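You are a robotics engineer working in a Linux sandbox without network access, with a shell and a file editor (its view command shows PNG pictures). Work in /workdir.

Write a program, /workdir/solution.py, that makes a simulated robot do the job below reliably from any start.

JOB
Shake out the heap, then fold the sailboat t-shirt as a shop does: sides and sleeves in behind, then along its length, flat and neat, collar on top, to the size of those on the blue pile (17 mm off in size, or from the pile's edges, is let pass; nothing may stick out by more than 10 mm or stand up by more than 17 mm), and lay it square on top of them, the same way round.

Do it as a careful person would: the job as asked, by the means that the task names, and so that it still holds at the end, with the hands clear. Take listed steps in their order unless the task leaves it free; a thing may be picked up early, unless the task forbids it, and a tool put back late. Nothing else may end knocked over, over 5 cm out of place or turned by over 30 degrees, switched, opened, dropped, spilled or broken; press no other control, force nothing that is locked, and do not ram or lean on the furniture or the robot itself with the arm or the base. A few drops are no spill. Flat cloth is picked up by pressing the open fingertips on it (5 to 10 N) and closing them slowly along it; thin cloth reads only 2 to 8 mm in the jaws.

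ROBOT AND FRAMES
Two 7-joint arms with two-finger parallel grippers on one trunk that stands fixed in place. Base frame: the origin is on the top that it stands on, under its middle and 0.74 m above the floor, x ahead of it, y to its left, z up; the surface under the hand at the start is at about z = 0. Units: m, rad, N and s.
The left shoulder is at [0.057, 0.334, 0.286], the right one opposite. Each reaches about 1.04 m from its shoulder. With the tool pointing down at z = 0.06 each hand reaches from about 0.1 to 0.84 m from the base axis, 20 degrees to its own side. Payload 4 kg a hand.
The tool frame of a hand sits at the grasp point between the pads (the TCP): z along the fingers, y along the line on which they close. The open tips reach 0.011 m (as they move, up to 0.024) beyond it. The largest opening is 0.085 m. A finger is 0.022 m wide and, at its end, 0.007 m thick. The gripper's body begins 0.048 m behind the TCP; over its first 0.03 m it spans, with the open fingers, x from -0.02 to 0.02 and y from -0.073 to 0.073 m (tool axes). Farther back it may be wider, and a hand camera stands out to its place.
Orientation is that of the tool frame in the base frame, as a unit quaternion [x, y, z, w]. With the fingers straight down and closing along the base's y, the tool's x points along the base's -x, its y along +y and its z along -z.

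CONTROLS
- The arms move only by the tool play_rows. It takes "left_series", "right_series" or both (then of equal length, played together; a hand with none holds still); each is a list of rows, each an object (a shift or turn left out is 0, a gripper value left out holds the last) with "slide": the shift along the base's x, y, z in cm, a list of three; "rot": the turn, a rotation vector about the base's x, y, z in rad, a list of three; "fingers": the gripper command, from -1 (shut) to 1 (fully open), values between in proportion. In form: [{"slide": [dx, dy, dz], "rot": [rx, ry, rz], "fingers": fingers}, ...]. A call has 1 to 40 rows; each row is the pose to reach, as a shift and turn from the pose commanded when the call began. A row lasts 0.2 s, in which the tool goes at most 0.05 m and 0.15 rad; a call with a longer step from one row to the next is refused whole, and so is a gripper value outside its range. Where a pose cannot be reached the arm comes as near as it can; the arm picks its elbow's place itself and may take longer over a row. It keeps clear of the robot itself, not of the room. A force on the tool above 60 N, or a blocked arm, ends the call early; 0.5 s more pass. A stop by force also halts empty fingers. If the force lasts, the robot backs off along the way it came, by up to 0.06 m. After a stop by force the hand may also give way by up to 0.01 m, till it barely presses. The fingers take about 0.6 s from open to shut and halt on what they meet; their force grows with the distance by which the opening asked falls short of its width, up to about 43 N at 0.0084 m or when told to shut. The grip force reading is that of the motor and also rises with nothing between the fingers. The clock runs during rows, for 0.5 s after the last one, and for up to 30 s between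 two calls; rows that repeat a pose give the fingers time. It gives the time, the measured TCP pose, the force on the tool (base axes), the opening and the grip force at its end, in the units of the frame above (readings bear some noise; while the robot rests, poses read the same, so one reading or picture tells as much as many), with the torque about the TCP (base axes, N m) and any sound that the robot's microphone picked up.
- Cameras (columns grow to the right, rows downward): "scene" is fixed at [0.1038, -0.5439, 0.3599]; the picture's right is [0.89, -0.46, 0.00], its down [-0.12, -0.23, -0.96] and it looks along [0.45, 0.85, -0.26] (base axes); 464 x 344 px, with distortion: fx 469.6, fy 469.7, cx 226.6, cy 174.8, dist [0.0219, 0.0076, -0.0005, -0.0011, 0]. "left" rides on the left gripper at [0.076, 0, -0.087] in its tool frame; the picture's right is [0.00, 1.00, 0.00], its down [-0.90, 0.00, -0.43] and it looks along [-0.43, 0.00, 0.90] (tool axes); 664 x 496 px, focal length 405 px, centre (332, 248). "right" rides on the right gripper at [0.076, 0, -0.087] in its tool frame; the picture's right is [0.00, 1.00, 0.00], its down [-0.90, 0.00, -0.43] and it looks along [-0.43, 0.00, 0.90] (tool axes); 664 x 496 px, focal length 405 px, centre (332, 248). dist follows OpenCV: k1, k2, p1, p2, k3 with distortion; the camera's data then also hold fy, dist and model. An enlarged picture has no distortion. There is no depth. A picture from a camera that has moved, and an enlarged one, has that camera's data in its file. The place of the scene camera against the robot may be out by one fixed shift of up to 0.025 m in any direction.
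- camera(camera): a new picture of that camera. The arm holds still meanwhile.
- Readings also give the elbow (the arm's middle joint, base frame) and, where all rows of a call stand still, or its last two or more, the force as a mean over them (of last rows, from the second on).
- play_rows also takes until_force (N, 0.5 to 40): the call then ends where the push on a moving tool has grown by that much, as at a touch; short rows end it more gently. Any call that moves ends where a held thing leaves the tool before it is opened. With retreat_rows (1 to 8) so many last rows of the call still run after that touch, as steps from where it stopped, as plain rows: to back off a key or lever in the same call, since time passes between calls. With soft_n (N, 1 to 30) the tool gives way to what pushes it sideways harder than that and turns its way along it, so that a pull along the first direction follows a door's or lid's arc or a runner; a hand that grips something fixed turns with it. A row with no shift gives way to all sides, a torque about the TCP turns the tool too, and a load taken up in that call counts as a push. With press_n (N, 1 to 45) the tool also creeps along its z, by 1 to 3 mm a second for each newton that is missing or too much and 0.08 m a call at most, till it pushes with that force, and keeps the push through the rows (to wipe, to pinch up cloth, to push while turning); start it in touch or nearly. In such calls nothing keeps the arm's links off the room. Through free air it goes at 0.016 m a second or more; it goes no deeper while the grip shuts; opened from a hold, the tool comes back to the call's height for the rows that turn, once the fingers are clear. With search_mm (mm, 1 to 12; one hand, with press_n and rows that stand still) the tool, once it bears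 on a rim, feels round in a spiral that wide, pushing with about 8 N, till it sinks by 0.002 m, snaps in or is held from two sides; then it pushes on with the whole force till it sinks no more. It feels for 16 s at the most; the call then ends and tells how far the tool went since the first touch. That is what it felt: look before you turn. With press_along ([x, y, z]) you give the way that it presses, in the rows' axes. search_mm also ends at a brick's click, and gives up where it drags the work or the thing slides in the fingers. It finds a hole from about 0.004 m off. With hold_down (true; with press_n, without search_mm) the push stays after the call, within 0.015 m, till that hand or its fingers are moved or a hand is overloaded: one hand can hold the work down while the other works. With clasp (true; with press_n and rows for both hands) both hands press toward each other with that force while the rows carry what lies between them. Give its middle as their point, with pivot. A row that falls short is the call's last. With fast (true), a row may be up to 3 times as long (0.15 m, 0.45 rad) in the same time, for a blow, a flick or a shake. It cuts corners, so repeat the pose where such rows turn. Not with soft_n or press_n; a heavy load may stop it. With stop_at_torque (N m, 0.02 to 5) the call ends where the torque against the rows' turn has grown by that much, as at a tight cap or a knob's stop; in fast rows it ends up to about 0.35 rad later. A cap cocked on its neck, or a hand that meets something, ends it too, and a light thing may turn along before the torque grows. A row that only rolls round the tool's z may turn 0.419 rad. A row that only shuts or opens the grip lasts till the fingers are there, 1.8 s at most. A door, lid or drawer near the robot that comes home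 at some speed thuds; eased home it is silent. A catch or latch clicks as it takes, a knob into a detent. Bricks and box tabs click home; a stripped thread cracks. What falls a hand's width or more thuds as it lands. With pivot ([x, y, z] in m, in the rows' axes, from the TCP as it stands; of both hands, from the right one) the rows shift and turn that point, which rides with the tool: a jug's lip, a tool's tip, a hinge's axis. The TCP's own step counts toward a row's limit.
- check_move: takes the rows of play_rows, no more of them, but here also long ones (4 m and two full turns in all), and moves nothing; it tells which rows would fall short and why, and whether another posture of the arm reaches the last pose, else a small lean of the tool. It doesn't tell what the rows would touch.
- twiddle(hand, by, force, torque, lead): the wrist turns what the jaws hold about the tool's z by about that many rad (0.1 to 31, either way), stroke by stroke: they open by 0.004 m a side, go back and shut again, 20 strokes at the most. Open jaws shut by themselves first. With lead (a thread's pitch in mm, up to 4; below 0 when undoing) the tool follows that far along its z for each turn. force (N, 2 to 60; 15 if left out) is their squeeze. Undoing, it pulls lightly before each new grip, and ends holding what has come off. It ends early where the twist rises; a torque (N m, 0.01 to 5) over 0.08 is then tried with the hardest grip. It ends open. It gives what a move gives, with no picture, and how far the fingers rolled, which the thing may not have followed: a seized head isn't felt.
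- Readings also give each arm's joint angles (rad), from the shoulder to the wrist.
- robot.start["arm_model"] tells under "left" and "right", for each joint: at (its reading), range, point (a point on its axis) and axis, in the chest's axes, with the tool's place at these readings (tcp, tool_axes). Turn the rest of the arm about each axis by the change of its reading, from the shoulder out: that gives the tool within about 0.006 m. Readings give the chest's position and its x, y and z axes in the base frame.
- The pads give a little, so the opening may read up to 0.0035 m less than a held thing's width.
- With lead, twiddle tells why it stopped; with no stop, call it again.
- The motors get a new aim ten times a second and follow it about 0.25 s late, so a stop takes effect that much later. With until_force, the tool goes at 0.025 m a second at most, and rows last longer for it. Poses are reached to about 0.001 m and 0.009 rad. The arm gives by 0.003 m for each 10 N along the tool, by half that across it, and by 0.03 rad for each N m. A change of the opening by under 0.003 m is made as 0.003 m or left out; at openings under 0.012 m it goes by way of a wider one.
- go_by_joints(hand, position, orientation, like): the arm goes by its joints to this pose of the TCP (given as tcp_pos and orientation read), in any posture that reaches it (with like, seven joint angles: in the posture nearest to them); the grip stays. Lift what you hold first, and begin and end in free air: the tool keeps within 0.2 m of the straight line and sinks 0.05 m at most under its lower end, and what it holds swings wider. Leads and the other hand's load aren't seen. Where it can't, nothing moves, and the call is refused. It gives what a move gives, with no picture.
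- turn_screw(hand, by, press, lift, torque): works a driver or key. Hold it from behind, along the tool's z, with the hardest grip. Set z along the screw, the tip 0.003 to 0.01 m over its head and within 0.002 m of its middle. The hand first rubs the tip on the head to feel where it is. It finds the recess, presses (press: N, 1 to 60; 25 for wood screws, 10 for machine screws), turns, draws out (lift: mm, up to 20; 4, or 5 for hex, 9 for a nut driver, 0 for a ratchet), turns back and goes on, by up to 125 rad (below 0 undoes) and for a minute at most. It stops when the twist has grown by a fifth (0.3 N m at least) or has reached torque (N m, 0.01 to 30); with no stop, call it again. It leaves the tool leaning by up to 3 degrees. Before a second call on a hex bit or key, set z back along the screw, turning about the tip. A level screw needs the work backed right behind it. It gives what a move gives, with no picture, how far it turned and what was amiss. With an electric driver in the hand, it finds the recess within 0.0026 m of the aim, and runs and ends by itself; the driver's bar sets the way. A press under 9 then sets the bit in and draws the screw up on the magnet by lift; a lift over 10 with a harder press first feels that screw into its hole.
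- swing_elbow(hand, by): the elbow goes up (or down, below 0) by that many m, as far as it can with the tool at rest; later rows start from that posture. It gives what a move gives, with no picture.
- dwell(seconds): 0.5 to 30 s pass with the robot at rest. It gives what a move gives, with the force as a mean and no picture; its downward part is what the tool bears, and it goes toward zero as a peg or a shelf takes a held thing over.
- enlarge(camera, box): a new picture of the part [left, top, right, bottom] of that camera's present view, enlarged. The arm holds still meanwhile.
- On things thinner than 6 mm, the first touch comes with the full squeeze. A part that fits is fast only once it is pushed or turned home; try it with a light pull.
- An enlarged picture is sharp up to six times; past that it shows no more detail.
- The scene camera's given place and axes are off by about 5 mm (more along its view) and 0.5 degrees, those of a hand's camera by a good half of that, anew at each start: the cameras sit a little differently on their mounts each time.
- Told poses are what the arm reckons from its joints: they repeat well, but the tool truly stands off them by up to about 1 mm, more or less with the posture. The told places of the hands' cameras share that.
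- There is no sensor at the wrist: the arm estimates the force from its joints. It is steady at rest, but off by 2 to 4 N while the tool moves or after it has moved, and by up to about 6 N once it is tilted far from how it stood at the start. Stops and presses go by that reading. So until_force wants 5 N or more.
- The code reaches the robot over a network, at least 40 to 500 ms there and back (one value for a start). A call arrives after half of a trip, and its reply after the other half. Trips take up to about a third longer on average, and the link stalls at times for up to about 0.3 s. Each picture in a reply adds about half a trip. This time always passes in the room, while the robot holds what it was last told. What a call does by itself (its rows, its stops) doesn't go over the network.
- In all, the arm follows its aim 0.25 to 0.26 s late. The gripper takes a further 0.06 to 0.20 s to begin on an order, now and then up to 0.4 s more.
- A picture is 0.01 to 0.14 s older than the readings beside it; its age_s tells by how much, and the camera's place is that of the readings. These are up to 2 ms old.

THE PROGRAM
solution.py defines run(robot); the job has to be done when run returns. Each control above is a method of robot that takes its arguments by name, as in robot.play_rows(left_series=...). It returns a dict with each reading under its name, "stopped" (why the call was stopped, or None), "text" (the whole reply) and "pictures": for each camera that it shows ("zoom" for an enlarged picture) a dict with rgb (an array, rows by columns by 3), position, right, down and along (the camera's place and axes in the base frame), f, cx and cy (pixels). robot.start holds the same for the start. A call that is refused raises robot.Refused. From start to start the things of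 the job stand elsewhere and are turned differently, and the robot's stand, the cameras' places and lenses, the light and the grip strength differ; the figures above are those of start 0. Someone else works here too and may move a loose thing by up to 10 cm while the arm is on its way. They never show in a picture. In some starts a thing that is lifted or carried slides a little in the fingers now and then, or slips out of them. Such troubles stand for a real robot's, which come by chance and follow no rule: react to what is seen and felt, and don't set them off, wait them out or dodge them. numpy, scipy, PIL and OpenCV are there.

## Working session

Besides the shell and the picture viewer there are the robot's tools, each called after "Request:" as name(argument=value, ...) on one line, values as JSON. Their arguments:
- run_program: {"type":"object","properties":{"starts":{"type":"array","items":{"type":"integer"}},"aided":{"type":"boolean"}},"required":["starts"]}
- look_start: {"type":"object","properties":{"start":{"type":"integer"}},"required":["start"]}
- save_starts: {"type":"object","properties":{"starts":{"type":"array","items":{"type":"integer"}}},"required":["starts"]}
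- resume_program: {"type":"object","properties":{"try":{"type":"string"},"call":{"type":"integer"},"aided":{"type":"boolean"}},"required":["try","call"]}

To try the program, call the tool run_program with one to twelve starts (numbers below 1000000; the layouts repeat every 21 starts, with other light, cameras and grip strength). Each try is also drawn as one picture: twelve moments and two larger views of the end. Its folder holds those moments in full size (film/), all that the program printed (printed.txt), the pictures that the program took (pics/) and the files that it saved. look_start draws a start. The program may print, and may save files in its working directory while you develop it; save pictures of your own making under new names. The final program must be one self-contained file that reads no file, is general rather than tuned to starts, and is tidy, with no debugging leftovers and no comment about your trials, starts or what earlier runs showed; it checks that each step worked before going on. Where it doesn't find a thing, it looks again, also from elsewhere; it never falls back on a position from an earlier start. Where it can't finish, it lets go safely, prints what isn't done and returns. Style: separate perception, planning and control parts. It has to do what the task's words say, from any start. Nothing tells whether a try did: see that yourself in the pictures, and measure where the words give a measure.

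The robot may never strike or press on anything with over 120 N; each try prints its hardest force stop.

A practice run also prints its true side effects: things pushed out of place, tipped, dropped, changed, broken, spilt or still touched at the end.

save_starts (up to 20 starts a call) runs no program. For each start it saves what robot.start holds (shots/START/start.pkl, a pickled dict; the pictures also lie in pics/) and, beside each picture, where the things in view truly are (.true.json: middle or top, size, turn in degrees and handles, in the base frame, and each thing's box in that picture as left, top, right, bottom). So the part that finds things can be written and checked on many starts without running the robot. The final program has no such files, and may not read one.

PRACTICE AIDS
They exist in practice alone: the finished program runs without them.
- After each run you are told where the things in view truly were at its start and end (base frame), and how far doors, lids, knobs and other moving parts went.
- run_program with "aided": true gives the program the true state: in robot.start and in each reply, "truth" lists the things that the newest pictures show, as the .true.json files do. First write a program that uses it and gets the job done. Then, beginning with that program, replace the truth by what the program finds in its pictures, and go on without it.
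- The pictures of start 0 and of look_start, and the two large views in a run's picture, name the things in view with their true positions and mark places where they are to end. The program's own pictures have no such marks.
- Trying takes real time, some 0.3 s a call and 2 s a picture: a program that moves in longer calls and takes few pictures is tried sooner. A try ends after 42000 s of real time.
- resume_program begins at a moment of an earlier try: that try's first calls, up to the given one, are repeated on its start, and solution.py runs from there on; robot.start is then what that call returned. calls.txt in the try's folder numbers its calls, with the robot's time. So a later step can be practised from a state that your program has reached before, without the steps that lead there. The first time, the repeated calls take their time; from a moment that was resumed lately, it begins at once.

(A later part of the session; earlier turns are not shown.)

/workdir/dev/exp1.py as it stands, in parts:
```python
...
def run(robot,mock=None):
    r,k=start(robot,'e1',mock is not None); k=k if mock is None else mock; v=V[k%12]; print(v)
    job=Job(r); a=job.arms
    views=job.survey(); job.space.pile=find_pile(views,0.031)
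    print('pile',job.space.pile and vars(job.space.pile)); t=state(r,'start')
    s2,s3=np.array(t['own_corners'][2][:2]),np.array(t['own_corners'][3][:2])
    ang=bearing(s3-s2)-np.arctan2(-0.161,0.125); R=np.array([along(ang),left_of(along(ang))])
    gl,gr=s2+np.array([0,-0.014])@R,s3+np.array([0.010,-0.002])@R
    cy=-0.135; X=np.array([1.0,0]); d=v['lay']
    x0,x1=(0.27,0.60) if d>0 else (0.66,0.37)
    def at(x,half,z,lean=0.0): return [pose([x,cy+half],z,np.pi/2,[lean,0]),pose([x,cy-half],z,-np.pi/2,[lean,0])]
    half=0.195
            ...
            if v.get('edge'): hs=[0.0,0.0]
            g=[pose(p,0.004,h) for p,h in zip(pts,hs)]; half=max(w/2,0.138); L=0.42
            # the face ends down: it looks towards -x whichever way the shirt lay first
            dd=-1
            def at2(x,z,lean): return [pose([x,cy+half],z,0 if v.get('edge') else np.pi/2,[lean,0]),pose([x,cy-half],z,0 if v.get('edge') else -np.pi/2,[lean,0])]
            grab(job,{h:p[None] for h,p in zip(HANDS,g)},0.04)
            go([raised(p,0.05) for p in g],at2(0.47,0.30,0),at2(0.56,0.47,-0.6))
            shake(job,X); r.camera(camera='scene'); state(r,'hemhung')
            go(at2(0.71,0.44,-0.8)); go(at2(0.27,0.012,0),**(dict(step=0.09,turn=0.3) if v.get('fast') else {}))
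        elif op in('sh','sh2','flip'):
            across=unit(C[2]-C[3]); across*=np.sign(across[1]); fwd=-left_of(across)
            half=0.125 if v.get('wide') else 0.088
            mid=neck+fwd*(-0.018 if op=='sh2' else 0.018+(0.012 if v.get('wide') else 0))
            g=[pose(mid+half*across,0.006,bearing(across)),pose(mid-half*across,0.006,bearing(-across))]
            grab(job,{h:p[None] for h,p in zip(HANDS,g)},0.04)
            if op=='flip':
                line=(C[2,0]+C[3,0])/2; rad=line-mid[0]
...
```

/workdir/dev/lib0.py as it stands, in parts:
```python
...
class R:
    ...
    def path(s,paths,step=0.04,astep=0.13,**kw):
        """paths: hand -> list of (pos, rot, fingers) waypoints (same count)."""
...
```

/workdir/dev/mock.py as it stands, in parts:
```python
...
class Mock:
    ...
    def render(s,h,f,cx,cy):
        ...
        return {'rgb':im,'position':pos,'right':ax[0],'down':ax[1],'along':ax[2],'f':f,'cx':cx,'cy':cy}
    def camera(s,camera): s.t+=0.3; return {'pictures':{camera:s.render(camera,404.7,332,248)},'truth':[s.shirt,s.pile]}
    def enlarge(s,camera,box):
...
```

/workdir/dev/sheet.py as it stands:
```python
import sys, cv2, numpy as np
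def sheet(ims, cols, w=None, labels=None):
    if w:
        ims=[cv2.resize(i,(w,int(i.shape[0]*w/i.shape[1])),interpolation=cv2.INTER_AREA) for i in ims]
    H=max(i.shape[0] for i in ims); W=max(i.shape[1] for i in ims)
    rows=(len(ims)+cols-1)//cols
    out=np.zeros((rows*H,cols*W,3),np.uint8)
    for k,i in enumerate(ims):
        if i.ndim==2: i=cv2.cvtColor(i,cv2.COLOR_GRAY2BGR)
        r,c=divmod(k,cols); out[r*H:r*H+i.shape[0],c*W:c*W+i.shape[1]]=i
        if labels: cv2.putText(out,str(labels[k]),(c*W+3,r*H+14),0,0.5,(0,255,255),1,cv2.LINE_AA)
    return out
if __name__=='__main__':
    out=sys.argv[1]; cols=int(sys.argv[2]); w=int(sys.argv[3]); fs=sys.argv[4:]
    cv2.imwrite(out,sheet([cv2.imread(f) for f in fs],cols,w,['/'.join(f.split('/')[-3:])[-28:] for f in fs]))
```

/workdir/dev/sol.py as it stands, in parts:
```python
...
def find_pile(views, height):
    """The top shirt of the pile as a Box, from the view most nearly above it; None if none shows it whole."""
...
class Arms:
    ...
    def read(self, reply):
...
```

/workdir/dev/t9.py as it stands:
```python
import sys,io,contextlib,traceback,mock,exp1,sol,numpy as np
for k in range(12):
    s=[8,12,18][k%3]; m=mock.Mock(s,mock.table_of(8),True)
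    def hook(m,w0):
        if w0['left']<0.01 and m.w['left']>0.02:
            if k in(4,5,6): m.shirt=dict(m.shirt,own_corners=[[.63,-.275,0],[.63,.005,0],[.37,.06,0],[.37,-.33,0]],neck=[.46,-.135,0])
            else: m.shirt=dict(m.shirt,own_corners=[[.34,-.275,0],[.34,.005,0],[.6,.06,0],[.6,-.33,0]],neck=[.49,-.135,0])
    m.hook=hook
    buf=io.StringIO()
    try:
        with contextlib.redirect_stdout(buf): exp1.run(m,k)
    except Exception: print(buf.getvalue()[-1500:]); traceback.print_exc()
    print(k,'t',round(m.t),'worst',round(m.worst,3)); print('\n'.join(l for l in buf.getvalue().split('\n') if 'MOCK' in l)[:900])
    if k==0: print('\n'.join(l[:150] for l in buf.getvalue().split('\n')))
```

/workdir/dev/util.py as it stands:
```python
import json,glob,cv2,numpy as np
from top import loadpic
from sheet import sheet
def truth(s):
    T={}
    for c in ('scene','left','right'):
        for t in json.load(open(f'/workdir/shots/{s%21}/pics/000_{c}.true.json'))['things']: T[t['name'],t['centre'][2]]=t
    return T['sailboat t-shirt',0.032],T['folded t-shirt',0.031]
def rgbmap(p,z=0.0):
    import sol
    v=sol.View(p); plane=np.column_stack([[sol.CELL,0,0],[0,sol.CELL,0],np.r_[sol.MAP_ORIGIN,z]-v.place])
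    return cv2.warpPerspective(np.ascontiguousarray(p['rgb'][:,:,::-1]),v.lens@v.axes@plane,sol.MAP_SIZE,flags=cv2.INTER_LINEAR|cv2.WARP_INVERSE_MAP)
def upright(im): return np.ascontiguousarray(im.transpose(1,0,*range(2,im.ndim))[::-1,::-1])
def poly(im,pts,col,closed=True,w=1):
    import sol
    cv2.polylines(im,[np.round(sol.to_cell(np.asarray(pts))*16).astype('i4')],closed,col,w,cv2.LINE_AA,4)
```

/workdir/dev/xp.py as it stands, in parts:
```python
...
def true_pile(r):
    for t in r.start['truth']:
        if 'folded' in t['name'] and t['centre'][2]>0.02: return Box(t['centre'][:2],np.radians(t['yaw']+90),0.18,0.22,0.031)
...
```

```bash
cd /workdir/dev && python3 - <<'E'
import re
s=open('mock.py').read()
s=s.replace("def camera(s,camera): s.t+=0.3; return {'pictures':{camera:s.render(camera,404.7,332,248)}","def camera(s,camera): s.t+=0.3; return {'pictures':{camera:s.render(camera,404.7,332,248) if camera!='scene' else None}")
open('mock.py','w').write(s)
s=open('exp1.py').read()
s=s.replace("job.space.pile=find_pile(views,0.031)","job.space.pile=find_pile(views,0.031) or true_pile(r)")
open('exp1.py','w').write(s)
s=open('t9.py').read()
s=s.replace("print(buf.getvalue()[-1500:]); traceback.print_exc()","print(buf.getvalue()[-300:], traceback.format_exc()[-400:])").replace("[:900]","[:450]").replace("    if k==0:","    if k==99:")
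open('t9.py','w').write(s)
E
time python3 t9.py
```

```text
0 t 51 worst -0.026
  MOCK tight -0.026 14 {'left': (array([0.27, 0.01, 0.04]), np.float64(0.052)), 'right': (array([ 0.27, -0.28,  0.04]), np.float64(-0.026))}
  MOCK tight -0.026 0 {'left': (array([0.27, 0.01, 0.04]), np.float64(0.052)), 'right': (array([ 0.27, -0.28,  0.04]), np.float64(-0.026))}
  MOCK tight -0.026 1 {'left': (array([0.27, 0.01, 0.04]), np.float64(0.052)), 'right': (array([ 0.27, -0.28,  0.04]), np.float64(-0.026))}
  MOCK tight -0.02 2 {'left':
1 t 50 worst 0.017

2 t 43 worst 0.018

3 t 73 worst -0.026
  MOCK tight -0.026 14 {'left': (array([0.27, 0.01, 0.04]), np.float64(0.052)), 'right': (array([ 0.27, -0.28,  0.04]), np.float64(-0.026))}
  MOCK tight -0.026 0 {'left': (array([0.27, 0.01, 0.04]), np.float64(0.052)), 'right': (array([ 0.27, -0.28,  0.04]), np.float64(-0.026))}
  MOCK tight -0.026 1 {'left': (array([0.27, 0.01, 0.04]), np.float64(0.052)), 'right': (array([ 0.27, -0.28,  0.04]), np.float64(-0.026))}
  MOCK tight -0.02 2 {'left':
4 t 51 worst -0.026
  MOCK tight -0.026 14 {'left': (array([0.27, 0.01, 0.04]), np.float64(0.052)), 'right': (array([ 0.27, -0.28,  0.04]), np.float64(-0.026))}
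  MOCK tight -0.026 0 {'left': (array([0.27, 0.01, 0.04]), np.float64(0.052)), 'right': (array([ 0.27, -0.28,  0.04]), np.float64(-0.026))}
  MOCK tight -0.026 1 {'left': (array([0.27, 0.01, 0.04]), np.float64(0.052)), 'right': (array([ 0.27, -0.28,  0.04]), np.float64(-0.026))}
  MOCK tight -0.02 2 {'left':
5 t 29 worst 0.017

6 t 52 worst -0.026
  MOCK tight -0.026 14 {'left': (array([0.27, 0.01, 0.04]), np.float64(0.052)), 'right': (array([ 0.27, -0.28,  0.04]), np.float64(-0.026))}
  MOCK tight -0.026 0 {'left': (array([0.27, 0.01, 0.04]), np.float64(0.052)), 'right': (array([ 0.27, -0.28,  0.04]), np.float64(-0.026))}
  MOCK tight -0.026 1 {'left': (array([0.27, 0.01, 0.04]), np.float64(0.052)), 'right': (array([ 0.27, -0.28,  0.04]), np.float64(-0.026))}
  MOCK tight -0.02 2 {'left':
7 t 43 worst 0.017

8 t 54 worst -0.026
  MOCK tight -0.026 14 {'left': (array([0.27, 0.01, 0.04]), np.float64(0.052)), 'right': (array([ 0.27, -0.28,  0.04]), np.float64(-0.026))}
  MOCK tight -0.026 0 {'left': (array([0.27, 0.01, 0.04]), np.float64(0.052)), 'right': (array([ 0.27, -0.28,  0.04]), np.float64(-0.026))}
  MOCK tight -0.026 1 {'left': (array([0.27, 0.01, 0.04]), np.float64(0.052)), 'right': (array([ 0.27, -0.28,  0.04]), np.float64(-0.026))}
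  MOCK tight -0.02 2 {'left':
9 t 50 worst -0.026
  MOCK tight -0.026 7 {'left': (array([0.27, 0.01, 0.04]), np.float64(0.052)), 'right': (array([ 0.27, -0.28,  0.04]), np.float64(-0.026))}
  MOCK tight -0.026 0 {'left': (array([0.27, 0.01, 0.04]), np.float64(0.052)), 'right': (array([ 0.27, -0.28,  0.04]), np.float64(-0.026))}
  MOCK tight -0.026 1 {'left': (array([0.27, 0.01, 0.04]), np.float64(0.052)), 'right': (array([ 0.27, -0.28,  0.04]), np.float64(-0.026))}
  MOCK tight -0.02 2 {'left': 
10 t 50 worst 0.017

11 t 51 worst -0.026
  MOCK tight -0.026 14 {'left': (array([0.27, 0.01, 0.04]), np.float64(0.052)), 'right': (array([ 0.27, -0.28,  0.04]), np.float64(-0.026))}
  MOCK tight -0.026 0 {'left': (array([0.27, 0.01, 0.04]), np.float64(0.052)), 'right': (array([ 0.27, -0.28,  0.04]), np.float64(-0.026))}
  MOCK tight -0.026 1 {'left': (array([0.27, 0.01, 0.04]), np.float64(0.052)), 'right': (array([ 0.27, -0.28,  0.04]), np.float64(-0.026))}
  MOCK tight -0.02 2 {'left':
real	0m9.222s
user	0m9.434s
sys	0m0.452s
```

```bash
cd /workdir && sed -i 's/go(at2(0.71,0.44,-0.8)); go(at2(0.27,0.012,0)/go(at2(0.73,0.44,-0.85)); go(at2(0.29,0.012,0.06)/' dev/exp1.py && cat > solution.py <<'E'
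import sys,traceback; sys.path[:0]=['/workdir/dev']
import exp1
def run(robot):
    try: exp1.run(robot)
    except Exception: print(traceback.format_exc(),flush=True)
E
cd dev && python3 t9.py | cut -c1-200 | head -20; rm -rf /tmp/var
```

```text
0 t 51 worst -0.008

1 t 50 worst 0.017

2 t 43 worst 0.018

3 t 73 worst -0.008

4 t 51 worst 0.004

5 t 29 worst 0.017

6 t 52 worst -0.008

7 t 43 worst 0.017

8 t 54 worst 0.0

9 t 50 worst -0.008
```

Request:
run_program(starts=[8,12,18,29,33,39,50,54,60,71,75,81], aided=true)

```text
start 8: the program ran to its end; ended at 65 s after 29 calls; force stops 0; side effects: none; picture: runs/007_start8/film.png
truly, at the start (base frame, m): sailboat t-shirt middle [0.635, -0.042, 0.032], its own corners (two of the hem, then the upper outer ends) [[0.71, -0.067, 0.001], [0.64, -0.047, 0.001], [0.626, 0.069, 0.001], [0.657, -0.133, 0.001]], the middle of its top edge [0.566, 0.011, 0.005], 21% lying open; folded t-shirt middle [0.487, 0.206, 0.031], turned -179.0 degrees; folded t-shirt middle [0.491, 0.196, 0.01], turned 178.0 degrees
truly, at the end (base frame, m): sailboat t-shirt middle [0.509, -0.131, 0.004], its own corners (two of the hem, then the upper outer ends) [[0.281, -0.292, 0.004], [0.29, 0.018, 0.008], [0.594, 0.043, 0.007], [0.594, -0.322, 0.001]], the middle of its top edge [0.706, -0.126, 0.002], 96% lying open

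start 12: the program ran to its end; ended at 74 s after 28 calls; force stops 0; side effects: none; picture: runs/007_start12/film.png
truly, at the start (base frame, m): sailboat t-shirt middle [0.646, -0.05, 0.032], its own corners (two of the hem, then the upper outer ends) [[0.725, -0.05, 0.001], [0.652, -0.054, 0.001], [0.601, 0.051, 0.001], [0.696, -0.13, 0.001]], the middle of its top edge [0.563, -0.023, 0.005], 21% lying open; folded t-shirt middle [0.521, 0.256, 0.031], turned -174.0 degrees; folded t-shirt middle [0.529, 0.244, 0.01], turned -177.0 degrees
truly, at the end (base frame, m): sailboat t-shirt middle [0.64, -0.145, 0.012], its own corners (two of the hem, then the upper outer ends) [[0.535, -0.291, 0.002], [0.578, 0.02, 0.007], [0.624, 0.058, 0.011], [0.629, -0.314, 0.014]], the middle of its top edge [0.732, -0.136, 0.002], 43% lying open

start 18: the program ran to its end; ended at 6 s after 6 calls; force stops 0; side effects: none; picture: runs/007_start18/film.png
truly, at the start (base frame, m): sailboat t-shirt middle [0.62, -0.055, 0.032], its own corners (two of the hem, then the upper outer ends) [[0.699, -0.048, 0.001], [0.627, -0.059, 0.001], [0.567, 0.041, 0.001], [0.678, -0.13, 0.001]], the middle of its top edge [0.536, -0.036, 0.005], 21% lying open; folded t-shirt middle [0.437, 0.267, 0.031], turned 176.0 degrees; folded t-shirt middle [0.436, 0.257, 0.01], turned 173.0 degrees
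truly, at the end (base frame, m): sailboat t-shirt middle [0.62, -0.055, 0.032], its own corners (two of the hem, then the upper outer ends) [[0.699, -0.048, 0.001], [0.627, -0.059, 0.001], [0.567, 0.041, 0.001], [0.678, -0.13, 0.001]], the middle of its top edge [0.536, -0.036, 0.005], 21% lying open

start 29: the program ran to its end; ended at 67 s after 29 calls; force stops 0; side effects: none; picture: runs/007_start29/film.png
truly, at the start (base frame, m): sailboat t-shirt middle [0.635, -0.042, 0.032], its own corners (two of the hem, then the upper outer ends) [[0.71, -0.067, 0.001], [0.64, -0.047, 0.001], [0.626, 0.069, 0.001], [0.657, -0.133, 0.001]], the middle of its top edge [0.566, 0.011, 0.005], 21% lying open; folded t-shirt middle [0.487, 0.206, 0.031], turned -179.0 degrees; folded t-shirt middle [0.491, 0.196, 0.01], turned 178.0 degrees
truly, at the end (base frame, m): sailboat t-shirt middle [0.515, -0.127, 0.005], its own corners (two of the hem, then the upper outer ends) [[0.29, -0.289, 0.011], [0.286, 0.019, 0.012], [0.58, 0.043, 0.001], [0.603, -0.307, 0.001]], the middle of its top edge [0.716, -0.116, 0.002], 92% lying open

start 33: the program ran to its end; ended at 65 s after 28 calls; force stops 0; side effects: none; picture: runs/007_start33/film.png
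truly, at the start (base frame, m): sailboat t-shirt middle [0.646, -0.05, 0.032], its own corners (two of the hem, then the upper outer ends) [[0.725, -0.05, 0.001], [0.652, -0.054, 0.001], [0.601, 0.051, 0.001], [0.696, -0.13, 0.001]], the middle of its top edge [0.563, -0.023, 0.005], 21% lying open; folded t-shirt middle [0.521, 0.256, 0.031], turned -174.0 degrees; folded t-shirt middle [0.529, 0.244, 0.01], turned -177.0 degrees
truly, at the end (base frame, m): sailboat t-shirt middle [0.627, -0.138, 0.013], its own corners (two of the hem, then the upper outer ends) [[0.55, -0.189, 0.018], [0.564, -0.003, 0.01], [0.597, 0.064, 0.017], [0.604, -0.325, 0.02]], the middle of its top edge [0.727, -0.133, 0.002], 40% lying open

start 39: the program ran to its end; ended at 7 s after 6 calls; force stops 0; side effects: none; picture: runs/007_start39/film.png
truly, at the start (base frame, m): sailboat t-shirt middle [0.62, -0.055, 0.032], its own corners (two of the hem, then the upper outer ends) [[0.699, -0.048, 0.001], [0.627, -0.059, 0.001], [0.567, 0.041, 0.001], [0.678, -0.13, 0.001]], the middle of its top edge [0.536, -0.036, 0.005], 21% lying open; folded t-shirt middle [0.437, 0.267, 0.031], turned 176.0 degrees; folded t-shirt middle [0.436, 0.257, 0.01], turned 173.0 degrees
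truly, at the end (base frame, m): sailboat t-shirt middle [0.62, -0.055, 0.032], its own corners (two of the hem, then the upper outer ends) [[0.699, -0.048, 0.001], [0.627, -0.059, 0.001], [0.567, 0.041, 0.001], [0.678, -0.13, 0.001]], the middle of its top edge [0.536, -0.036, 0.005], 21% lying open

start 50: the program ran to its end; ended at 60 s after 25 calls; force stops 0; side effects: boat tee is still touched; picture: runs/007_start50/film.png
truly, at the start (base frame, m): sailboat t-shirt middle [0.635, -0.042, 0.032], its own corners (two of the hem, then the upper outer ends) [[0.71, -0.067, 0.001], [0.64, -0.047, 0.001], [0.626, 0.069, 0.001], [0.657, -0.133, 0.001]], the middle of its top edge [0.566, 0.011, 0.005], 21% lying open; folded t-shirt middle [0.487, 0.206, 0.031], turned -179.0 degrees; folded t-shirt middle [0.491, 0.196, 0.01], turned 178.0 degrees
truly, at the end (base frame, m): sailboat t-shirt middle [0.542, -0.126, 0.012], its own corners (two of the hem, then the upper outer ends) [[0.349, -0.286, 0.068], [0.357, 0.018, 0.073], [0.643, 0.065, 0.013], [0.651, -0.333, 0.001]], the middle of its top edge [0.743, -0.116, 0.002], 82% lying open; folded t-shirt middle [0.487, 0.206, 0.031], turned -179.0 degrees; folded t-shirt middle [0.491, 0.196, 0.01], turned 178.0 degrees

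start 54: the program ran to its end; ended at 56 s after 25 calls; force stops 0; side effects: none; picture: runs/007_start54/film.png
truly, at the start (base frame, m): sailboat t-shirt middle [0.646, -0.05, 0.032], its own corners (two of the hem, then the upper outer ends) [[0.725, -0.05, 0.001], [0.652, -0.054, 0.001], [0.601, 0.051, 0.001], [0.696, -0.13, 0.001]], the middle of its top edge [0.563, -0.023, 0.005], 21% lying open; folded t-shirt middle [0.521, 0.256, 0.031], turned -174.0 degrees; folded t-shirt middle [0.529, 0.244, 0.01], turned -177.0 degrees
truly, at the end (base frame, m): sailboat t-shirt middle [0.642, -0.147, 0.017], its own corners (two of the hem, then the upper outer ends) [[0.532, -0.221, 0.002], [0.568, -0.06, 0.002], [0.613, 0.052, 0.012], [0.612, -0.293, 0.021]], the middle of its top edge [0.736, -0.143, 0.009], 31% lying open

start 60: the program ran to its end; ended at 6 s after 6 calls; force stops 0; side effects: none; picture: runs/007_start60/film.png
truly, at the start (base frame, m): sailboat t-shirt middle [0.62, -0.055, 0.032], its own corners (two of the hem, then the upper outer ends) [[0.699, -0.048, 0.001], [0.627, -0.059, 0.001], [0.567, 0.041, 0.001], [0.678, -0.13, 0.001]], the middle of its top edge [0.536, -0.036, 0.005], 21% lying open; folded t-shirt middle [0.437, 0.267, 0.031], turned 176.0 degrees; folded t-shirt middle [0.436, 0.257, 0.01], turned 173.0 degrees
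truly, at the end (base frame, m): sailboat t-shirt middle [0.62, -0.055, 0.032], its own corners (two of the hem, then the upper outer ends) [[0.699, -0.048, 0.001], [0.627, -0.059, 0.001], [0.567, 0.041, 0.001], [0.678, -0.13, 0.001]], the middle of its top edge [0.536, -0.036, 0.005], 21% lying open

start 71: the program ran to its end; ended at 76 s after 29 calls; force stops 0; side effects: none; picture: runs/007_start71/film.png
truly, at the start (base frame, m): sailboat t-shirt middle [0.635, -0.042, 0.032], its own corners (two of the hem, then the upper outer ends) [[0.71, -0.067, 0.001], [0.64, -0.047, 0.001], [0.626, 0.069, 0.001], [0.657, -0.133, 0.001]], the middle of its top edge [0.566, 0.011, 0.005], 21% lying open; folded t-shirt middle [0.487, 0.206, 0.031], turned -179.0 degrees; folded t-shirt middle [0.491, 0.196, 0.01], turned 178.0 degrees
truly, at the end (base frame, m): sailboat t-shirt middle [0.507, -0.126, 0.005], its own corners (two of the hem, then the upper outer ends) [[0.281, -0.285, 0.007], [0.279, 0.015, 0.008], [0.585, 0.09, 0.002], [0.59, -0.317, 0.004]], the middle of its top edge [0.706, -0.12, 0.002], 95% lying open

start 75: the program ran to its end; ended at 72 s after 30 calls; force stops 0; side effects: none; picture: runs/007_start75/film.png
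truly, at the start (base frame, m): sailboat t-shirt middle [0.646, -0.05, 0.032], its own corners (two of the hem, then the upper outer ends) [[0.725, -0.05, 0.001], [0.652, -0.054, 0.001], [0.601, 0.051, 0.001], [0.696, -0.13, 0.001]], the middle of its top edge [0.563, -0.023, 0.005], 21% lying open; folded t-shirt middle [0.521, 0.256, 0.031], turned -174.0 degrees; folded t-shirt middle [0.529, 0.244, 0.01], turned -177.0 degrees
truly, at the end (base frame, m): sailboat t-shirt middle [0.51, -0.126, 0.005], its own corners (two of the hem, then the upper outer ends) [[0.284, -0.292, 0.009], [0.284, 0.028, 0.009], [0.587, 0.058, 0.008], [0.59, -0.288, 0.008]], the middle of its top edge [0.706, -0.121, 0.003], 94% lying open; folded t-shirt middle [0.521, 0.256, 0.031], turned -174.0 degrees; folded t-shirt middle [0.529, 0.244, 0.01], turned -177.0 degrees

start 81: the program ran to its end; ended at 9 s after 6 calls; force stops 0; side effects: none; picture: runs/007_start81/film.png
truly, at the start (base frame, m): sailboat t-shirt middle [0.62, -0.055, 0.032], its own corners (two of the hem, then the upper outer ends) [[0.699, -0.048, 0.001], [0.627, -0.059, 0.001], [0.567, 0.041, 0.001], [0.678, -0.13, 0.001]], the middle of its top edge [0.536, -0.036, 0.005], 21% lying open; folded t-shirt middle [0.437, 0.267, 0.031], turned 176.0 degrees; folded t-shirt middle [0.436, 0.257, 0.01], turned 173.0 degrees
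truly, at the end (base frame, m): sailboat t-shirt middle [0.62, -0.055, 0.032], its own corners (two of the hem, then the upper outer ends) [[0.699, -0.048, 0.001], [0.627, -0.059, 0.001], [0.567, 0.041, 0.001], [0.678, -0.13, 0.001]], the middle of its top edge [0.536, -0.036, 0.005], 21% lying open
```

```bash
cd /workdir; for s in 8 12 18 29 33 39 50 54 60 71 75 81; do echo "== $s $(head -2 runs/007_start$s/log.txt | tr '\n' ' ' | cut -c1-150)"; tail -2 runs/007_start$s/log.txt | cut -c1-200; done; python3 dev/sheet.py view/a.png 4 480 $(for s in 8 29 71 75 12 33 54 50; do ls runs/007_start$s/pics/*zoom*.png; done); ls runs/007_start8/pics
```

```text
== 8 variant 0 /workdir/runs/007_start8 08:27:15 {'lay': 1, 'second': ['hem']} 
STATE after hem {'centre': [0.509, -0.131, 0.004], 'corners': [[0.655, 0.053, 0.009], [0.292, 0.029, 0.008], [0.281, -0.292, 0.004], [0.652, -0.304, 0.011]], 'top_z': 0.03, 'own_corners': [[0.281, -0.
done 08:53:02
== 12 variant 10 /workdir/runs/007_start12 08:27:55 {'lay': 1, 'second': ['sh'], 'wide': 1} 
STATE after sh {'centre': [0.64, -0.145, 0.012], 'corners': [[0.624, 0.069, 0.006], [0.535, -0.291, 0.002], [0.7, -0.304, 0.015], [0.729, -0.03, 0.008]], 'top_z': 0.042, 'own_corners': [[0.535, -0.291
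done 08:58:42
== 18 variant 8 /workdir/runs/007_start18 08:27:54 {'lay': 1, 'second': ['hem'], 'roll': 1} 
sol.Failure: no free way for the arms was found

== 29 variant 11 /workdir/runs/007_start29 08:27:55 {'lay': 1, 'second': ['hem'], 'edge': 1} 
STATE after hem {'centre': [0.515, -0.127, 0.005], 'corners': [[0.668, 0.039, 0.01], [0.286, 0.019, 0.012], [0.29, -0.289, 0.011], [0.671, -0.284, 0.007]], 'top_z': 0.032, 'own_corners': [[0.29, -0.28
done 08:54:52
== 33 variant 1 /workdir/runs/007_start33 08:27:16 {'lay': 1, 'second': ['sh']} 
STATE after sh {'centre': [0.627, -0.138, 0.013], 'corners': [[0.59, 0.071, 0.007], [0.555, -0.316, 0.021], [0.671, -0.311, 0.009], [0.694, 0.002, 0.019]], 'top_z': 0.058, 'own_corners': [[0.55, -0.18
done 09:03:46
== 39 variant 5 /workdir/runs/007_start39 08:27:17 {'lay': -1, 'second': [], 'fling': 1} 
sol.Failure: no free way for the arms was found

== 50 variant 6 /workdir/runs/007_start50 08:27:50 {'lay': -1, 'second': ['hem'], 'back': 1} 
sol.Failure: a move ended short by 0.092 m (out of reach)

== 54 variant 7 /workdir/runs/007_start54 08:27:54 {'lay': 1, 'second': ['collar']} 
STATE after collar {'centre': [0.642, -0.147, 0.017], 'corners': [[0.614, 0.065, 0.002], [0.58, -0.319, 0.008], [0.647, -0.297, 0.011], [0.66, 0.04, 0.006]], 'top_z': 0.068, 'own_corners': [[0.532, -0
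done 08:52:50
== 60 variant 4 /workdir/runs/007_start60 08:27:17 {'lay': -1, 'second': ['hem']} 
sol.Failure: no free way for the arms was found

== 71 variant 9 /workdir/runs/007_start71 08:27:54 {'lay': 1, 'second': ['hem'], 'fast': 1} 
STATE after hem {'centre': [0.507, -0.126, 0.005], 'corners': [[0.653, 0.047, 0.008], [0.278, 0.026, 0.005], [0.281, -0.285, 0.007], [0.65, -0.297, 0.001]], 'top_z': 0.031, 'own_corners': [[0.281, -0.
done 08:56:34
== 75 variant 3 /workdir/runs/007_start75 08:27:16 {'lay': 1, 'second': ['hem', 'sh2']} 
sol.Failure: a move ended short by 0.092 m (out of reach)

== 81 variant 2 /workdir/runs/007_start81 08:27:16 {'lay': 1, 'second': ['flip']} 
sol.Failure: no free way for the arms was found

000_left.json
000_left.png
000_right.json
000_right.png
000_scene.json
000_scene.png
002_left.json
002_left.png
003_right.json
003_right.png
006_left.json
006_left.png
007_right.json
007_right.png
016_scene.json
016_scene.png
018_scene.json
018_scene.png
022_zoom.json
022_zoom.png
030_scene.json
030_scene.png
034_scene.json
034_scene.png
038_zoom.json
038_zoom.png
```

View /workdir/view/a.png

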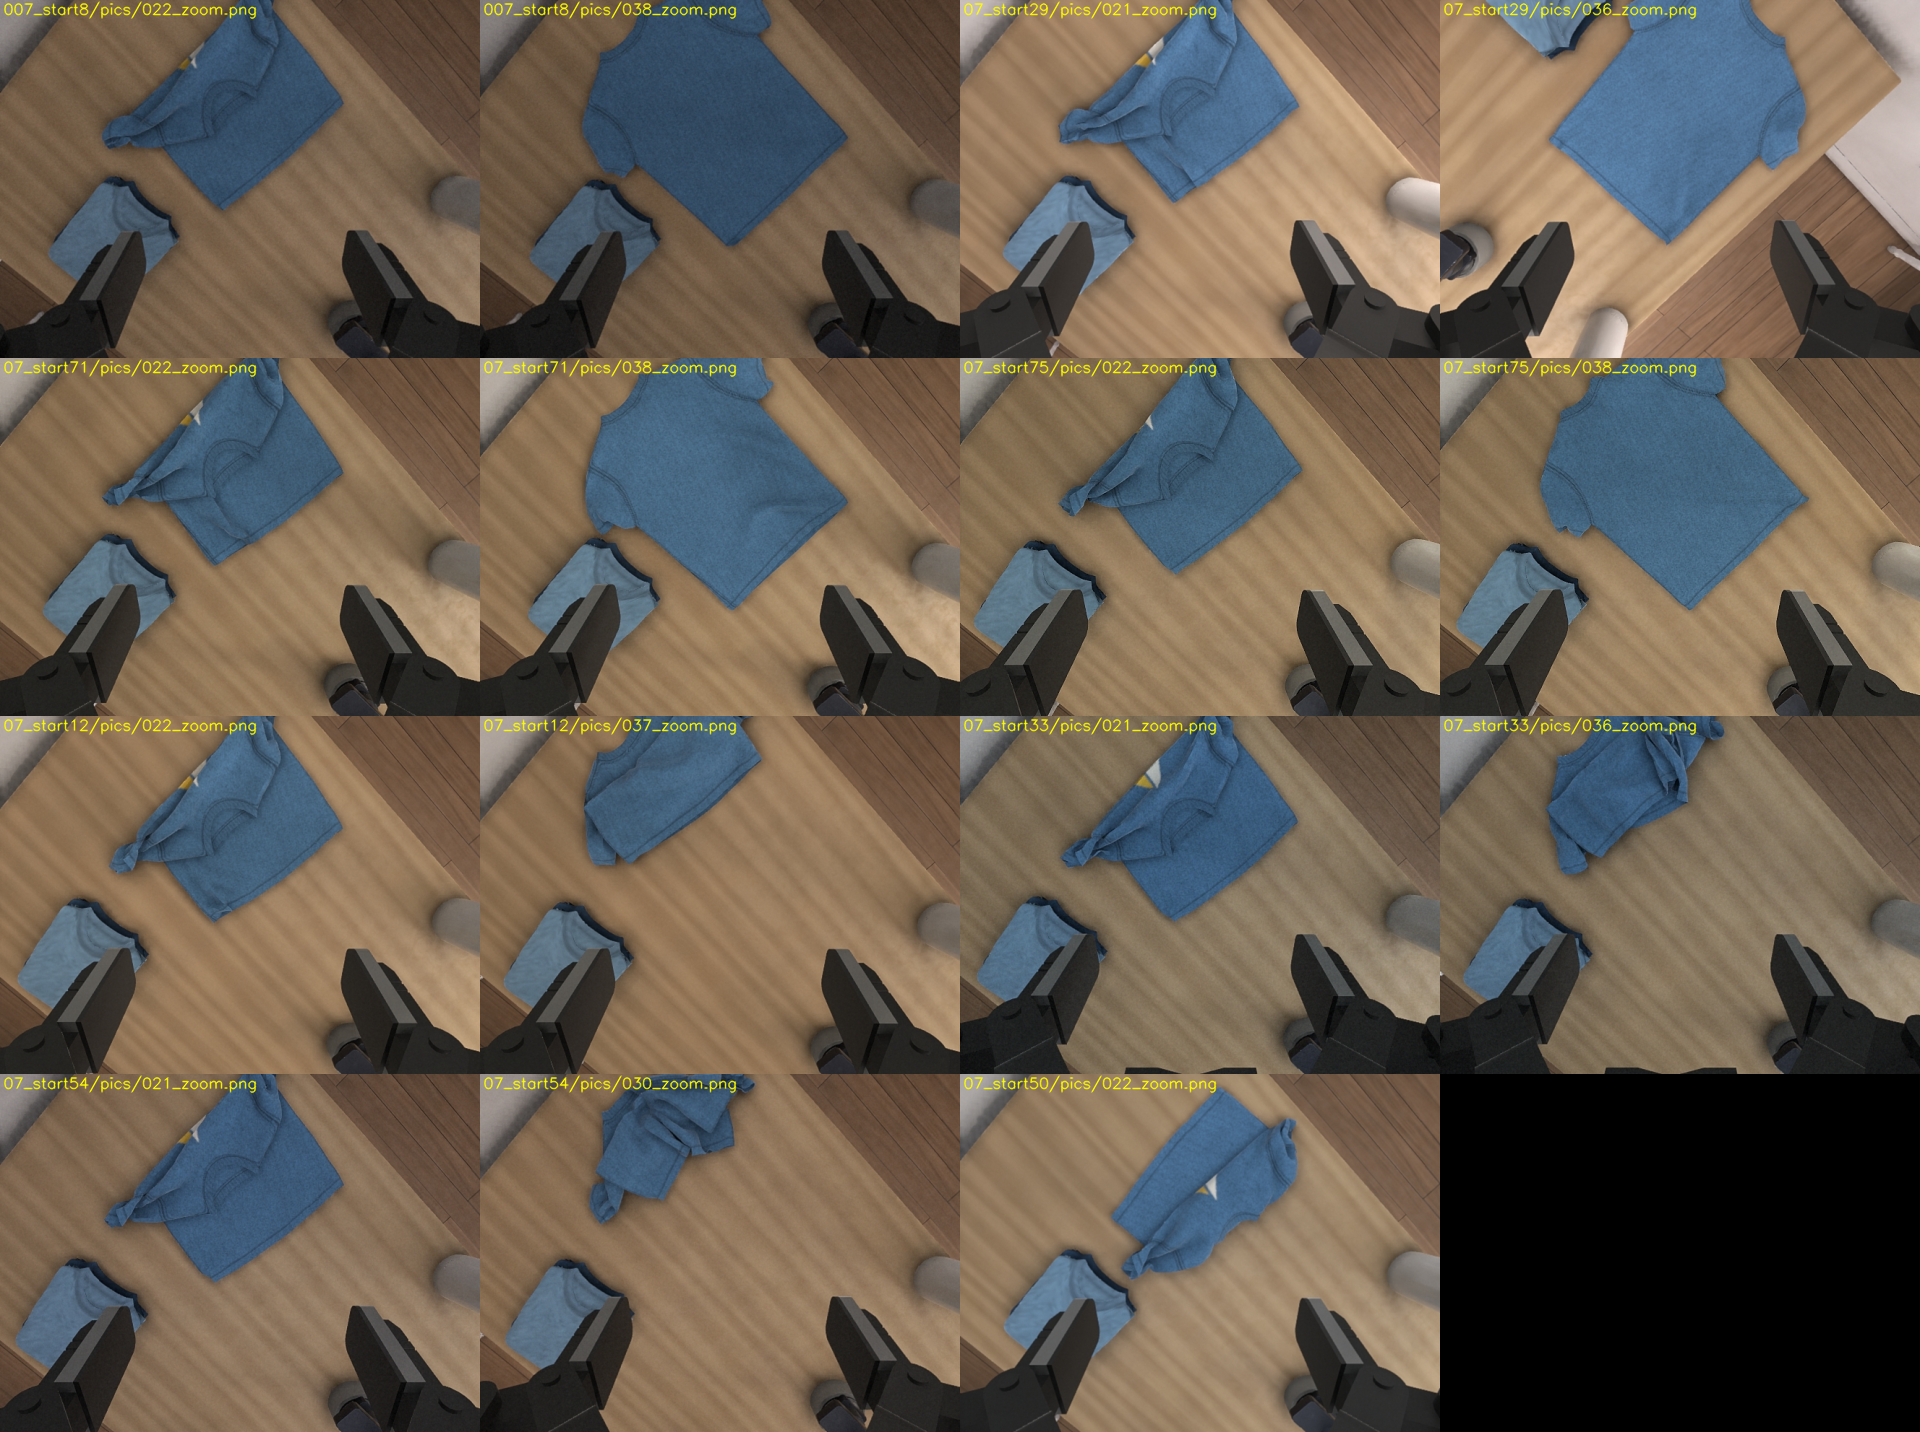

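```bash
cd /workdir && cat runs/007_start8/log.txt | cut -c1-330; tail -12 runs/007_start75/log.txt | cut -c1-330;  tail -14 runs/007_start50/log.txt | cut -c1-330 | head -4; grep -v '^  ' runs/007_start18/log.txt | cut -c1-300
```

```text
variant 0 /workdir/runs/007_start8 08:27:15
{'lay': 1, 'second': ['hem']}
#1 play_rows n=17 {'fast': True} real=13 t=4.3 l:[0.305, 0.17, 0.469] w=0.0851 g=0.1 F=[1.4, 0.7, 0.6] q=[-0.7, -0.8, -0.5, 1.8, -0.5, 1.3, 0.1] r:[0.304, -0.17, 0.468] w=0.0851 g=0.1 F=[2.0, -2.0, 1.9] q=[-0.6, -0.8, -0.5, 1.8, -0.5, 1.3, 0.1]
#2 camera n=0 {'camera': 'left'} real=1 t=None
#3 camera n=0 {'camera': 'right'} real=2 t=None
#4 play_rows n=5 {'fast': True} real=7 t=6.6 l:[0.32, 0.17, 0.474] w=0.0851 g=0.0 F=[0.7, 0.6, -1.1] q=[-1.4, -0.3, -1.4, 1.3, -0.3, 1.9, -0.1] r:[0.321, -0.17, 0.474] w=0.0851 g=0.0 F=[1.3, -0.6, 0.7] q=[-1.4, -0.3, -1.4, 1.3, -0.3, 1.9, -0.1]
#5 camera n=0 {'camera': 'left'} real=2 t=None
#6 camera n=0 {'camera': 'right'} real=2 t=None
pile {'centre': array([0.486, 0.213]), 'angle': np.float64(-1.5619606670894743), 'width': np.float64(0.18822246380443058), 'length': np.float64(0.22365558371027408), 'height': 0.031, 'up': array([ 0.009, -1.   ]), 'right': array([-1.   , -0.009])}
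STATE start {'centre': [0.635, -0.042, 0.032], 'corners': [[0.635, 0.086, 0.008], [0.56, 0.037, 0.002], [0.663, -0.16, 0.003], [0.709, -0.127, 0.004]], 'top_z': 0.111, 'own_corners': [[0.71, -0.067, 0.001], [0.64, -0.047, 0.001], [0.626, 0.069, 0.001], [0.657, -0.133, 0.001]], 'lies_open': 0.21, 'neck': [0.566, 0.011, 0.005]}
#7 play_rows n=8 {'fast': True} real=14 t=11.8 l:[0.62, 0.057, 0.078] w=0.0552 g=0.1 F=[2.0, 0.1, 0.2] q=[-2.4, -1.1, -2.2, 1.1, -0.8, 1.3, -1.8] r:[0.664, -0.139, 0.078] w=0.0552 g=0.0 F=[2.4, 0.8, 1.4] q=[-2.5, -1.2, -2.0, 1.0, -1.0, 1.4, -0.4]
#8 play_rows n=2 {} real=22 t=12.8 l:[0.619, 0.056, 0.023] w=0.0552 g=0.1 F=[1.6, 0.5, 0.8] q=[-2.4, -1.1, -2.4, 1.1, -0.8, 1.2, -1.8] r:[0.666, -0.14, 0.025] w=0.0552 g=0.5 F=[1.9, 0.6, 1.2] q=[-2.5, -1.3, -2.0, 1.0, -1.1, 1.4, -0.3]
#9 play_rows n=9 {'press_n': 7.0} real=477 t=21.5 l:[0.62, 0.055, 0.026] w=0.0053 g=22.4 F=[0.4, 0.4, 6.3] q=[-2.4, -1.1, -2.4, 1.1, -0.8, 1.2, -1.8] r:[0.667, -0.139, 0.028] w=0.0069 g=12.3 F=[2.2, 0.4, 6.8] q=[-2.5, -1.3, -2.0, 1.0, -1.1, 1.4, -0.3]
  jaws [0.0053, 0.0069]
#10 play_rows n=12 {} real=164 t=24.7 l:[0.468, 0.06, 0.35] w=0.0053 g=22.8 F=[2.2, -1.4, -0.9] q=[-2.1, -0.6, -2.2, 1.1, -0.4, 1.6, -1.8] r:[0.468, -0.331, 0.348] w=0.0060 g=11.3 F=[1.6, 1.4, 1.1] q=[-2.3, -0.7, -1.5, 1.4, -0.7, 1.8, -0.8]
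#11 play_rows n=10 {'fast': True} real=128 t=27.5 l:[0.469, 0.061, 0.35] w=0.0053 g=22.7 F=[0.8, -0.9, 0.4] q=[-2.1, -0.6, -2.2, 1.1, -0.5, 1.6, -1.8] r:[0.468, -0.332, 0.348] w=0.0060 g=11.6 F=[1.2, 3.4, -0.7] q=[-2.3, -0.7, -1.5, 1.4, -0.7, 1.8, -0.8]
#12 camera n=0 {'camera': 'scene'} real=6 t=None
STATE hung {'centre': [0.489, -0.149, 0.257], 'corners': [[0.467, 0.082, 0.35], [0.466, -0.355, 0.303], [0.569, -0.285, 0.085], [0.474, 0.083, 0.336]], 'top_z': 0.353, 'own_corners': [[0.559, -0.286, 0.082], [0.531, 0.004, 0.098], [0.47, 0.07, 0.333], [0.465, -0.318, 0.321]], 'lies_open': 0.28, 'neck': [0.473, -0.14, 0.218]}
#13 play_rows n=15 {} real=158 t=31.3 l:[0.6, 0.059, 0.038] w=0.0053 g=22.6 F=[1.3, -1.2, 0.1] q=[-2.4, -1.1, -2.4, 1.2, -0.7, 1.1, -1.6] r:[0.6, -0.33, 0.037] w=0.0064 g=11.7 F=[1.1, 2.1, 0.0] q=[-2.6, -1.2, -1.9, 1.5, -1.1, 1.3, -0.8]
#14 camera n=0 {'camera': 'scene'} real=6 t=None
STATE laid {'centre': [0.533, -0.149, 0.009], 'corners': [[0.605, 0.082, 0.023], [0.376, 0.011, 0.006], [0.354, -0.298, 0.002], [0.601, -0.353, 0.003]], 'top_z': 0.04, 'own_corners': [[0.354, -0.298, 0.002], [0.376, 0.011, 0.006], [0.601, 0.069, 0.02], [0.597, -0.317, 0.01]], 'lies_open': 0.57, 'neck': [0.497, -0.138, 0.006]}
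#15 play_rows n=6 {} real=66 t=33.7 l:[0.6, 0.06, 0.136] w=0.0400 g=0.0 F=[2.0, 0.0, 0.0] q=[-2.4, -0.9, -2.4, 1.1, -0.6, 1.3, -1.6] r:[0.6, -0.329, 0.137] w=0.0405 g=0.0 F=[2.7, 2.1, -0.6] q=[-2.6, -1.0, -1.8, 1.4, -1.0, 1.4, -0.8]
#16 play_rows n=10 {'fast': True} real=17 t=36.6 l:[0.22, 0.2, 0.424] w=0.0851 g=0.1 F=[1.0, 0.6, -0.3] q=[-1.9, 0.3, -2.7, 1.7, 0.1, 1.7, -0.2] r:[0.434, -0.099, 0.466] w=0.0851 g=0.1 F=[2.7, -1.1, 0.6] q=[-1.8, -0.6, -1.5, 1.0, -0.5, 1.9, -0.8]
#17 enlarge n=0 {'camera': 'right', 'box': [0, 0, 664, 496]} real=2 t=None
STATE lay1 {'centre': [0.537, -0.149, 0.009], 'corners': [[0.376, 0.011, 0.006], [0.356, -0.299, 0.002], [0.601, -0.353, 0.001], [0.643, 0.065, 0.007]], 'top_z': 0.038, 'own_corners': [[0.356, -0.299, 0.002], [0.376, 0.011, 0.006], [0.619, 0.064, 0.004], [0.591, -0.316, 0.015]], 'lies_open': 0.6, 'neck': [0.497, -0.137, 0.006]}
#18 play_rows n=10 {'fast': True} real=12 t=40.5 l:[0.376, 0.011, 0.078] w=0.0405 g=0.1 F=[0.6, -0.4, 0.0] q=[-2.0, -0.7, -2.6, 1.8, -0.5, 0.8, -1.8] r:[0.357, -0.299, 0.079] w=0.0396 g=0.0 F=[2.6, 1.2, 0.8] q=[-2.2, -0.8, -1.8, 2.3, -1.0, 1.0, -0.5]
#19 play_rows n=2 {} real=13 t=41.9 l:[0.376, 0.011, 0.026] w=0.0405 g=0.0 F=[0.5, 0.7, 0.3] q=[-2.2, -0.7, -2.8, 1.8, -0.4, 0.6, -1.9] r:[0.356, -0.3, 0.025] w=0.0400 g=0.0 F=[2.1, 0.8, 1.1] q=[-2.3, -0.9, -1.9, 2.3, -1.3, 0.9, -0.4]
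#20 play_rows n=9 {'press_n': 7.0} real=86 t=45.3 l:[0.378, 0.01, 0.026] w=0.0021 g=18.5 F=[2.5, -0.6, 7.7] q=[-2.2, -0.7, -2.8, 1.8, -0.4, 0.6, -1.9] r:[0.357, -0.299, 0.026] w=0.0023 g=22.3 F=[2.7, 0.6, 6.8] q=[-2.3, -0.9, -1.9, 2.3, -1.3, 0.9, -0.4]
  jaws [0.0021, 0.0023]
#21 play_rows n=14 {} real=75 t=48.8 l:[0.545, 0.02, 0.487] w=0.0016 g=18.4 F=[0.8, 0.3, -0.3] q=[-2.0, -0.4, -2.4, 1.0, 0.0, 1.3, -2.1] r:[0.544, -0.291, 0.488] w=0.0023 g=21.8 F=[1.6, -0.1, 1.0] q=[-1.9, -0.5, -1.2, 1.4, -0.8, 1.3, -1.0]
#22 play_rows n=10 {'fast': True} real=72 t=52.6 l:[0.544, 0.021, 0.486] w=0.0016 g=18.3 F=[1.6, 1.2, -0.1] q=[-2.0, -0.4, -2.4, 1.0, 0.0, 1.3, -2.1] r:[0.544, -0.29, 0.487] w=0.0023 g=21.9 F=[1.7, -2.0, 0.2] q=[-1.9, -0.4, -1.3, 1.4, -0.7, 1.3, -1.1]
#23 camera n=0 {'camera': 'scene'} real=3 t=None
STATE hemhung {'centre': [0.545, -0.13, 0.245], 'corners': [[0.558, 0.054, 0.115], [0.494, 0.051, 0.126], [0.5, -0.328, 0.137], [0.548, -0.303, 0.142]], 'top_z': 0.476, 'own_corners': [[0.552, -0.289, 0.473], [0.558, 0.02, 0.465], [0.506, 0.05, 0.129], [0.502, -0.313, 0.125]], 'lies_open': 0.14, 'neck': [0.526, -0.124, 0.051]}
#24 play_rows n=5 {} real=39 t=54.4 l:[0.712, 0.02, 0.457] w=0.0016 g=18.7 F=[1.7, -0.1, 0.4] q=[-2.2, -0.6, -2.4, 1.0, -0.0, 0.9, -2.0] r:[0.713, -0.291, 0.456] w=0.0023 g=22.3 F=[3.8, -2.7, 1.0] q=[-2.3, -0.6, -1.7, 1.4, -1.1, 1.0, -0.9]
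#25 play_rows n=15 {} real=112 t=58.8 l:[0.291, 0.021, 0.035] w=0.0016 g=18.4 F=[2.6, -0.2, 0.4] q=[-2.0, -0.7, -2.7, 2.0, -0.6, 0.6, -1.9] r:[0.292, -0.29, 0.037] w=0.0021 g=22.0 F=[2.7, 1.7, 0.5] q=[-2.3, -0.8, -2.0, 2.5, -1.2, 0.8, -0.3]
#26 camera n=0 {'camera': 'scene'} real=5 t=None
STATE laid hem {'centre': [0.509, -0.131, 0.004], 'corners': [[0.655, 0.053, 0.009], [0.29, 0.029, 0.01], [0.29, -0.292, 0.011], [0.652, -0.304, 0.011]], 'top_z': 0.031, 'own_corners': [[0.29, -0.289, 0.021], [0.289, 0.02, 0.01], [0.594, 0.043, 0.007], [0.594, -0.322, 0.001]], 'lies_open': 0.95, 'neck': [0.706, -0.126, 0.002]}
#27 play_rows n=6 {} real=30 t=61.0 l:[0.29, 0.02, 0.136] w=0.0396 g=0.0 F=[2.0, -1.3, 0.0] q=[-1.9, -0.5, -2.5, 1.9, -0.4, 0.9, -2.0] r:[0.291, -0.29, 0.137] w=0.0400 g=0.1 F=[3.6, 0.0, -0.2] q=[-1.9, -0.6, -1.6, 2.3, -0.7, 1.0, -0.7]
#28 play_rows n=10 {'fast': True} real=10 t=64.6 l:[0.22, 0.2, 0.424] w=0.0849 g=0.1 F=[1.9, -0.1, -0.1] q=[-1.4, 0.4, -2.4, 1.7, 0.2, 1.7, -0.4] r:[0.444, -0.1, 0.467] w=0.0851 g=0.0 F=[1.7, -0.8, 0.0] q=[-1.8, -0.6, -1.6, 1.0, -0.5, 1.9, -0.9]
#29 enlarge n=0 {'camera': 'right', 'box': [0, 0, 664, 496]} real=3 t=None
STATE after hem {'centre': [0.509, -0.131, 0.004], 'corners': [[0.655, 0.053, 0.009], [0.292, 0.029, 0.008], [0.281, -0.292, 0.004], [0.652, -0.304, 0.011]], 'top_z': 0.03, 'own_corners': [[0.281, -0.292, 0.004], [0.29, 0.018, 0.008], [0.594, 0.043, 0.007], [0.594, -0.322, 0.001]], 'lies_open': 0.96, 'neck': [0.706, -0.126, 0.00
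done 08:53:02
    grab(job,{h:p[None] for h,p in zip(HANDS,g)},0.04)
    ~~~~^^^^^^^^^^^^^^^^^^^^^^^^^^^^^^^^^^^^^^^^^^^^^^
  File "/workdir/dev/xp.py", line 28, in grab
    a.travel({h:raised(p[0],0.05) for h,p in move.items()},opening,0.14)
    ~~~~~~~~^^^^^^^^^^^^^^^^^^^^^^^^^^^^^^^^^^^^^^^^^^^^^^^^^^^^^^^^^^^^
  File "/workdir/dev/sol.py", line 648, in travel
    self.follow({hand: path[1:][moving] for hand, path in move.items()}, 0.08, 0.3, [opening] * moving.sum())
    ~~~~~~~~~~~^^^^^^^^^^^^^^^^^^^^^^^^^^^^^^^^^^^^^^^^^^^^^^^^^^^^^^^^^^^^^^^^^^^^^^^^^^^^^^^^^^^^^^^^^^^^^^
  File "/workdir/dev/sol.py", line 632, in follow
    raise Failure(f"a move ended short by {short:.3f} m ({self.reply['stopped'] or 'out of reach'})")
sol.Failure: a move ended short by 0.092 m (out of reach)

Traceback (most recent call last):
  File "solution.py", line 4, in run
    try: exp1.run(robot)
         ~~~~~~~~^^^^^^^
variant 8 /workdir/runs/007_start18 08:27:54
{'lay': 1, 'second': ['hem'], 'roll': 1}
#1 play_rows n=15 {'fast': True} real=10 t=3.8 l:[0.304, 0.17, 0.468] w=0.0852 g=0.0 F=[0.5, 0.2, 0.9] q=[-0.9, -0.9, -0.5, 1.8, -0.6, 1.4, 0.3] r:[0.304, -0.17, 0.468] w=0.0852 g=0.0 F=[-1.3, -1.3, 1.9] q=[-0.7, -0.8, -0.5, 1.8, -0.5, 1.3, 0.2]
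#2 camera n=0 {'camera': 'left'} real=1 t=None
#3 camera n=0 {'camera': 'right'} real=1 t=None
#4 play_rows n=5 {'fast': True} real=5 t=5.9 l:[0.32, 0.17, 0.474] w=0.0852 g=0.1 F=[-1.2, -0.8, -1.2] q=[-1.5, -0.4, -1.2, 1.3, -0.4, 2.0, 0.1] r:[0.32, -0.17, 0.474] w=0.0852 g=0.0 F=[-1.6, -0.9, 1.0] q=[-1.4, -0.3, -1.3, 1.3, -0.4, 1.9, -0.0]
#5 camera n=0 {'camera': 'left'} real=2 t=None
#6 camera n=0 {'camera': 'right'} real=2 t=None
pile {'centre': array([0.437, 0.267]), 'angle': np.float64(4.642575810304916), 'width': 0.18, 'length': 0.22, 'height': 0.031, 'up': array([-0.07 , -0.998]), 'right': array([-0.998,  0.07 ])}
STATE start {'centre': [0.62, -0.055, 0.032], 'corners': [[0.568, 0.061, 0.008], [0.52, -0.015, 0.002], [0.695, -0.152, 0.003], [0.723, -0.103, 0.004]], 'top_z': 0.111, 'own_corners': [[0.699, -0.048, 0.001], [0.627, -0.059, 0.001], [0.567, 0.041, 0.001], [0.678, -0.13, 0.001]], 'lies_open': 0.21, '
Traceback (most recent call last):
sol.Failure: no free way for the arms was found
```

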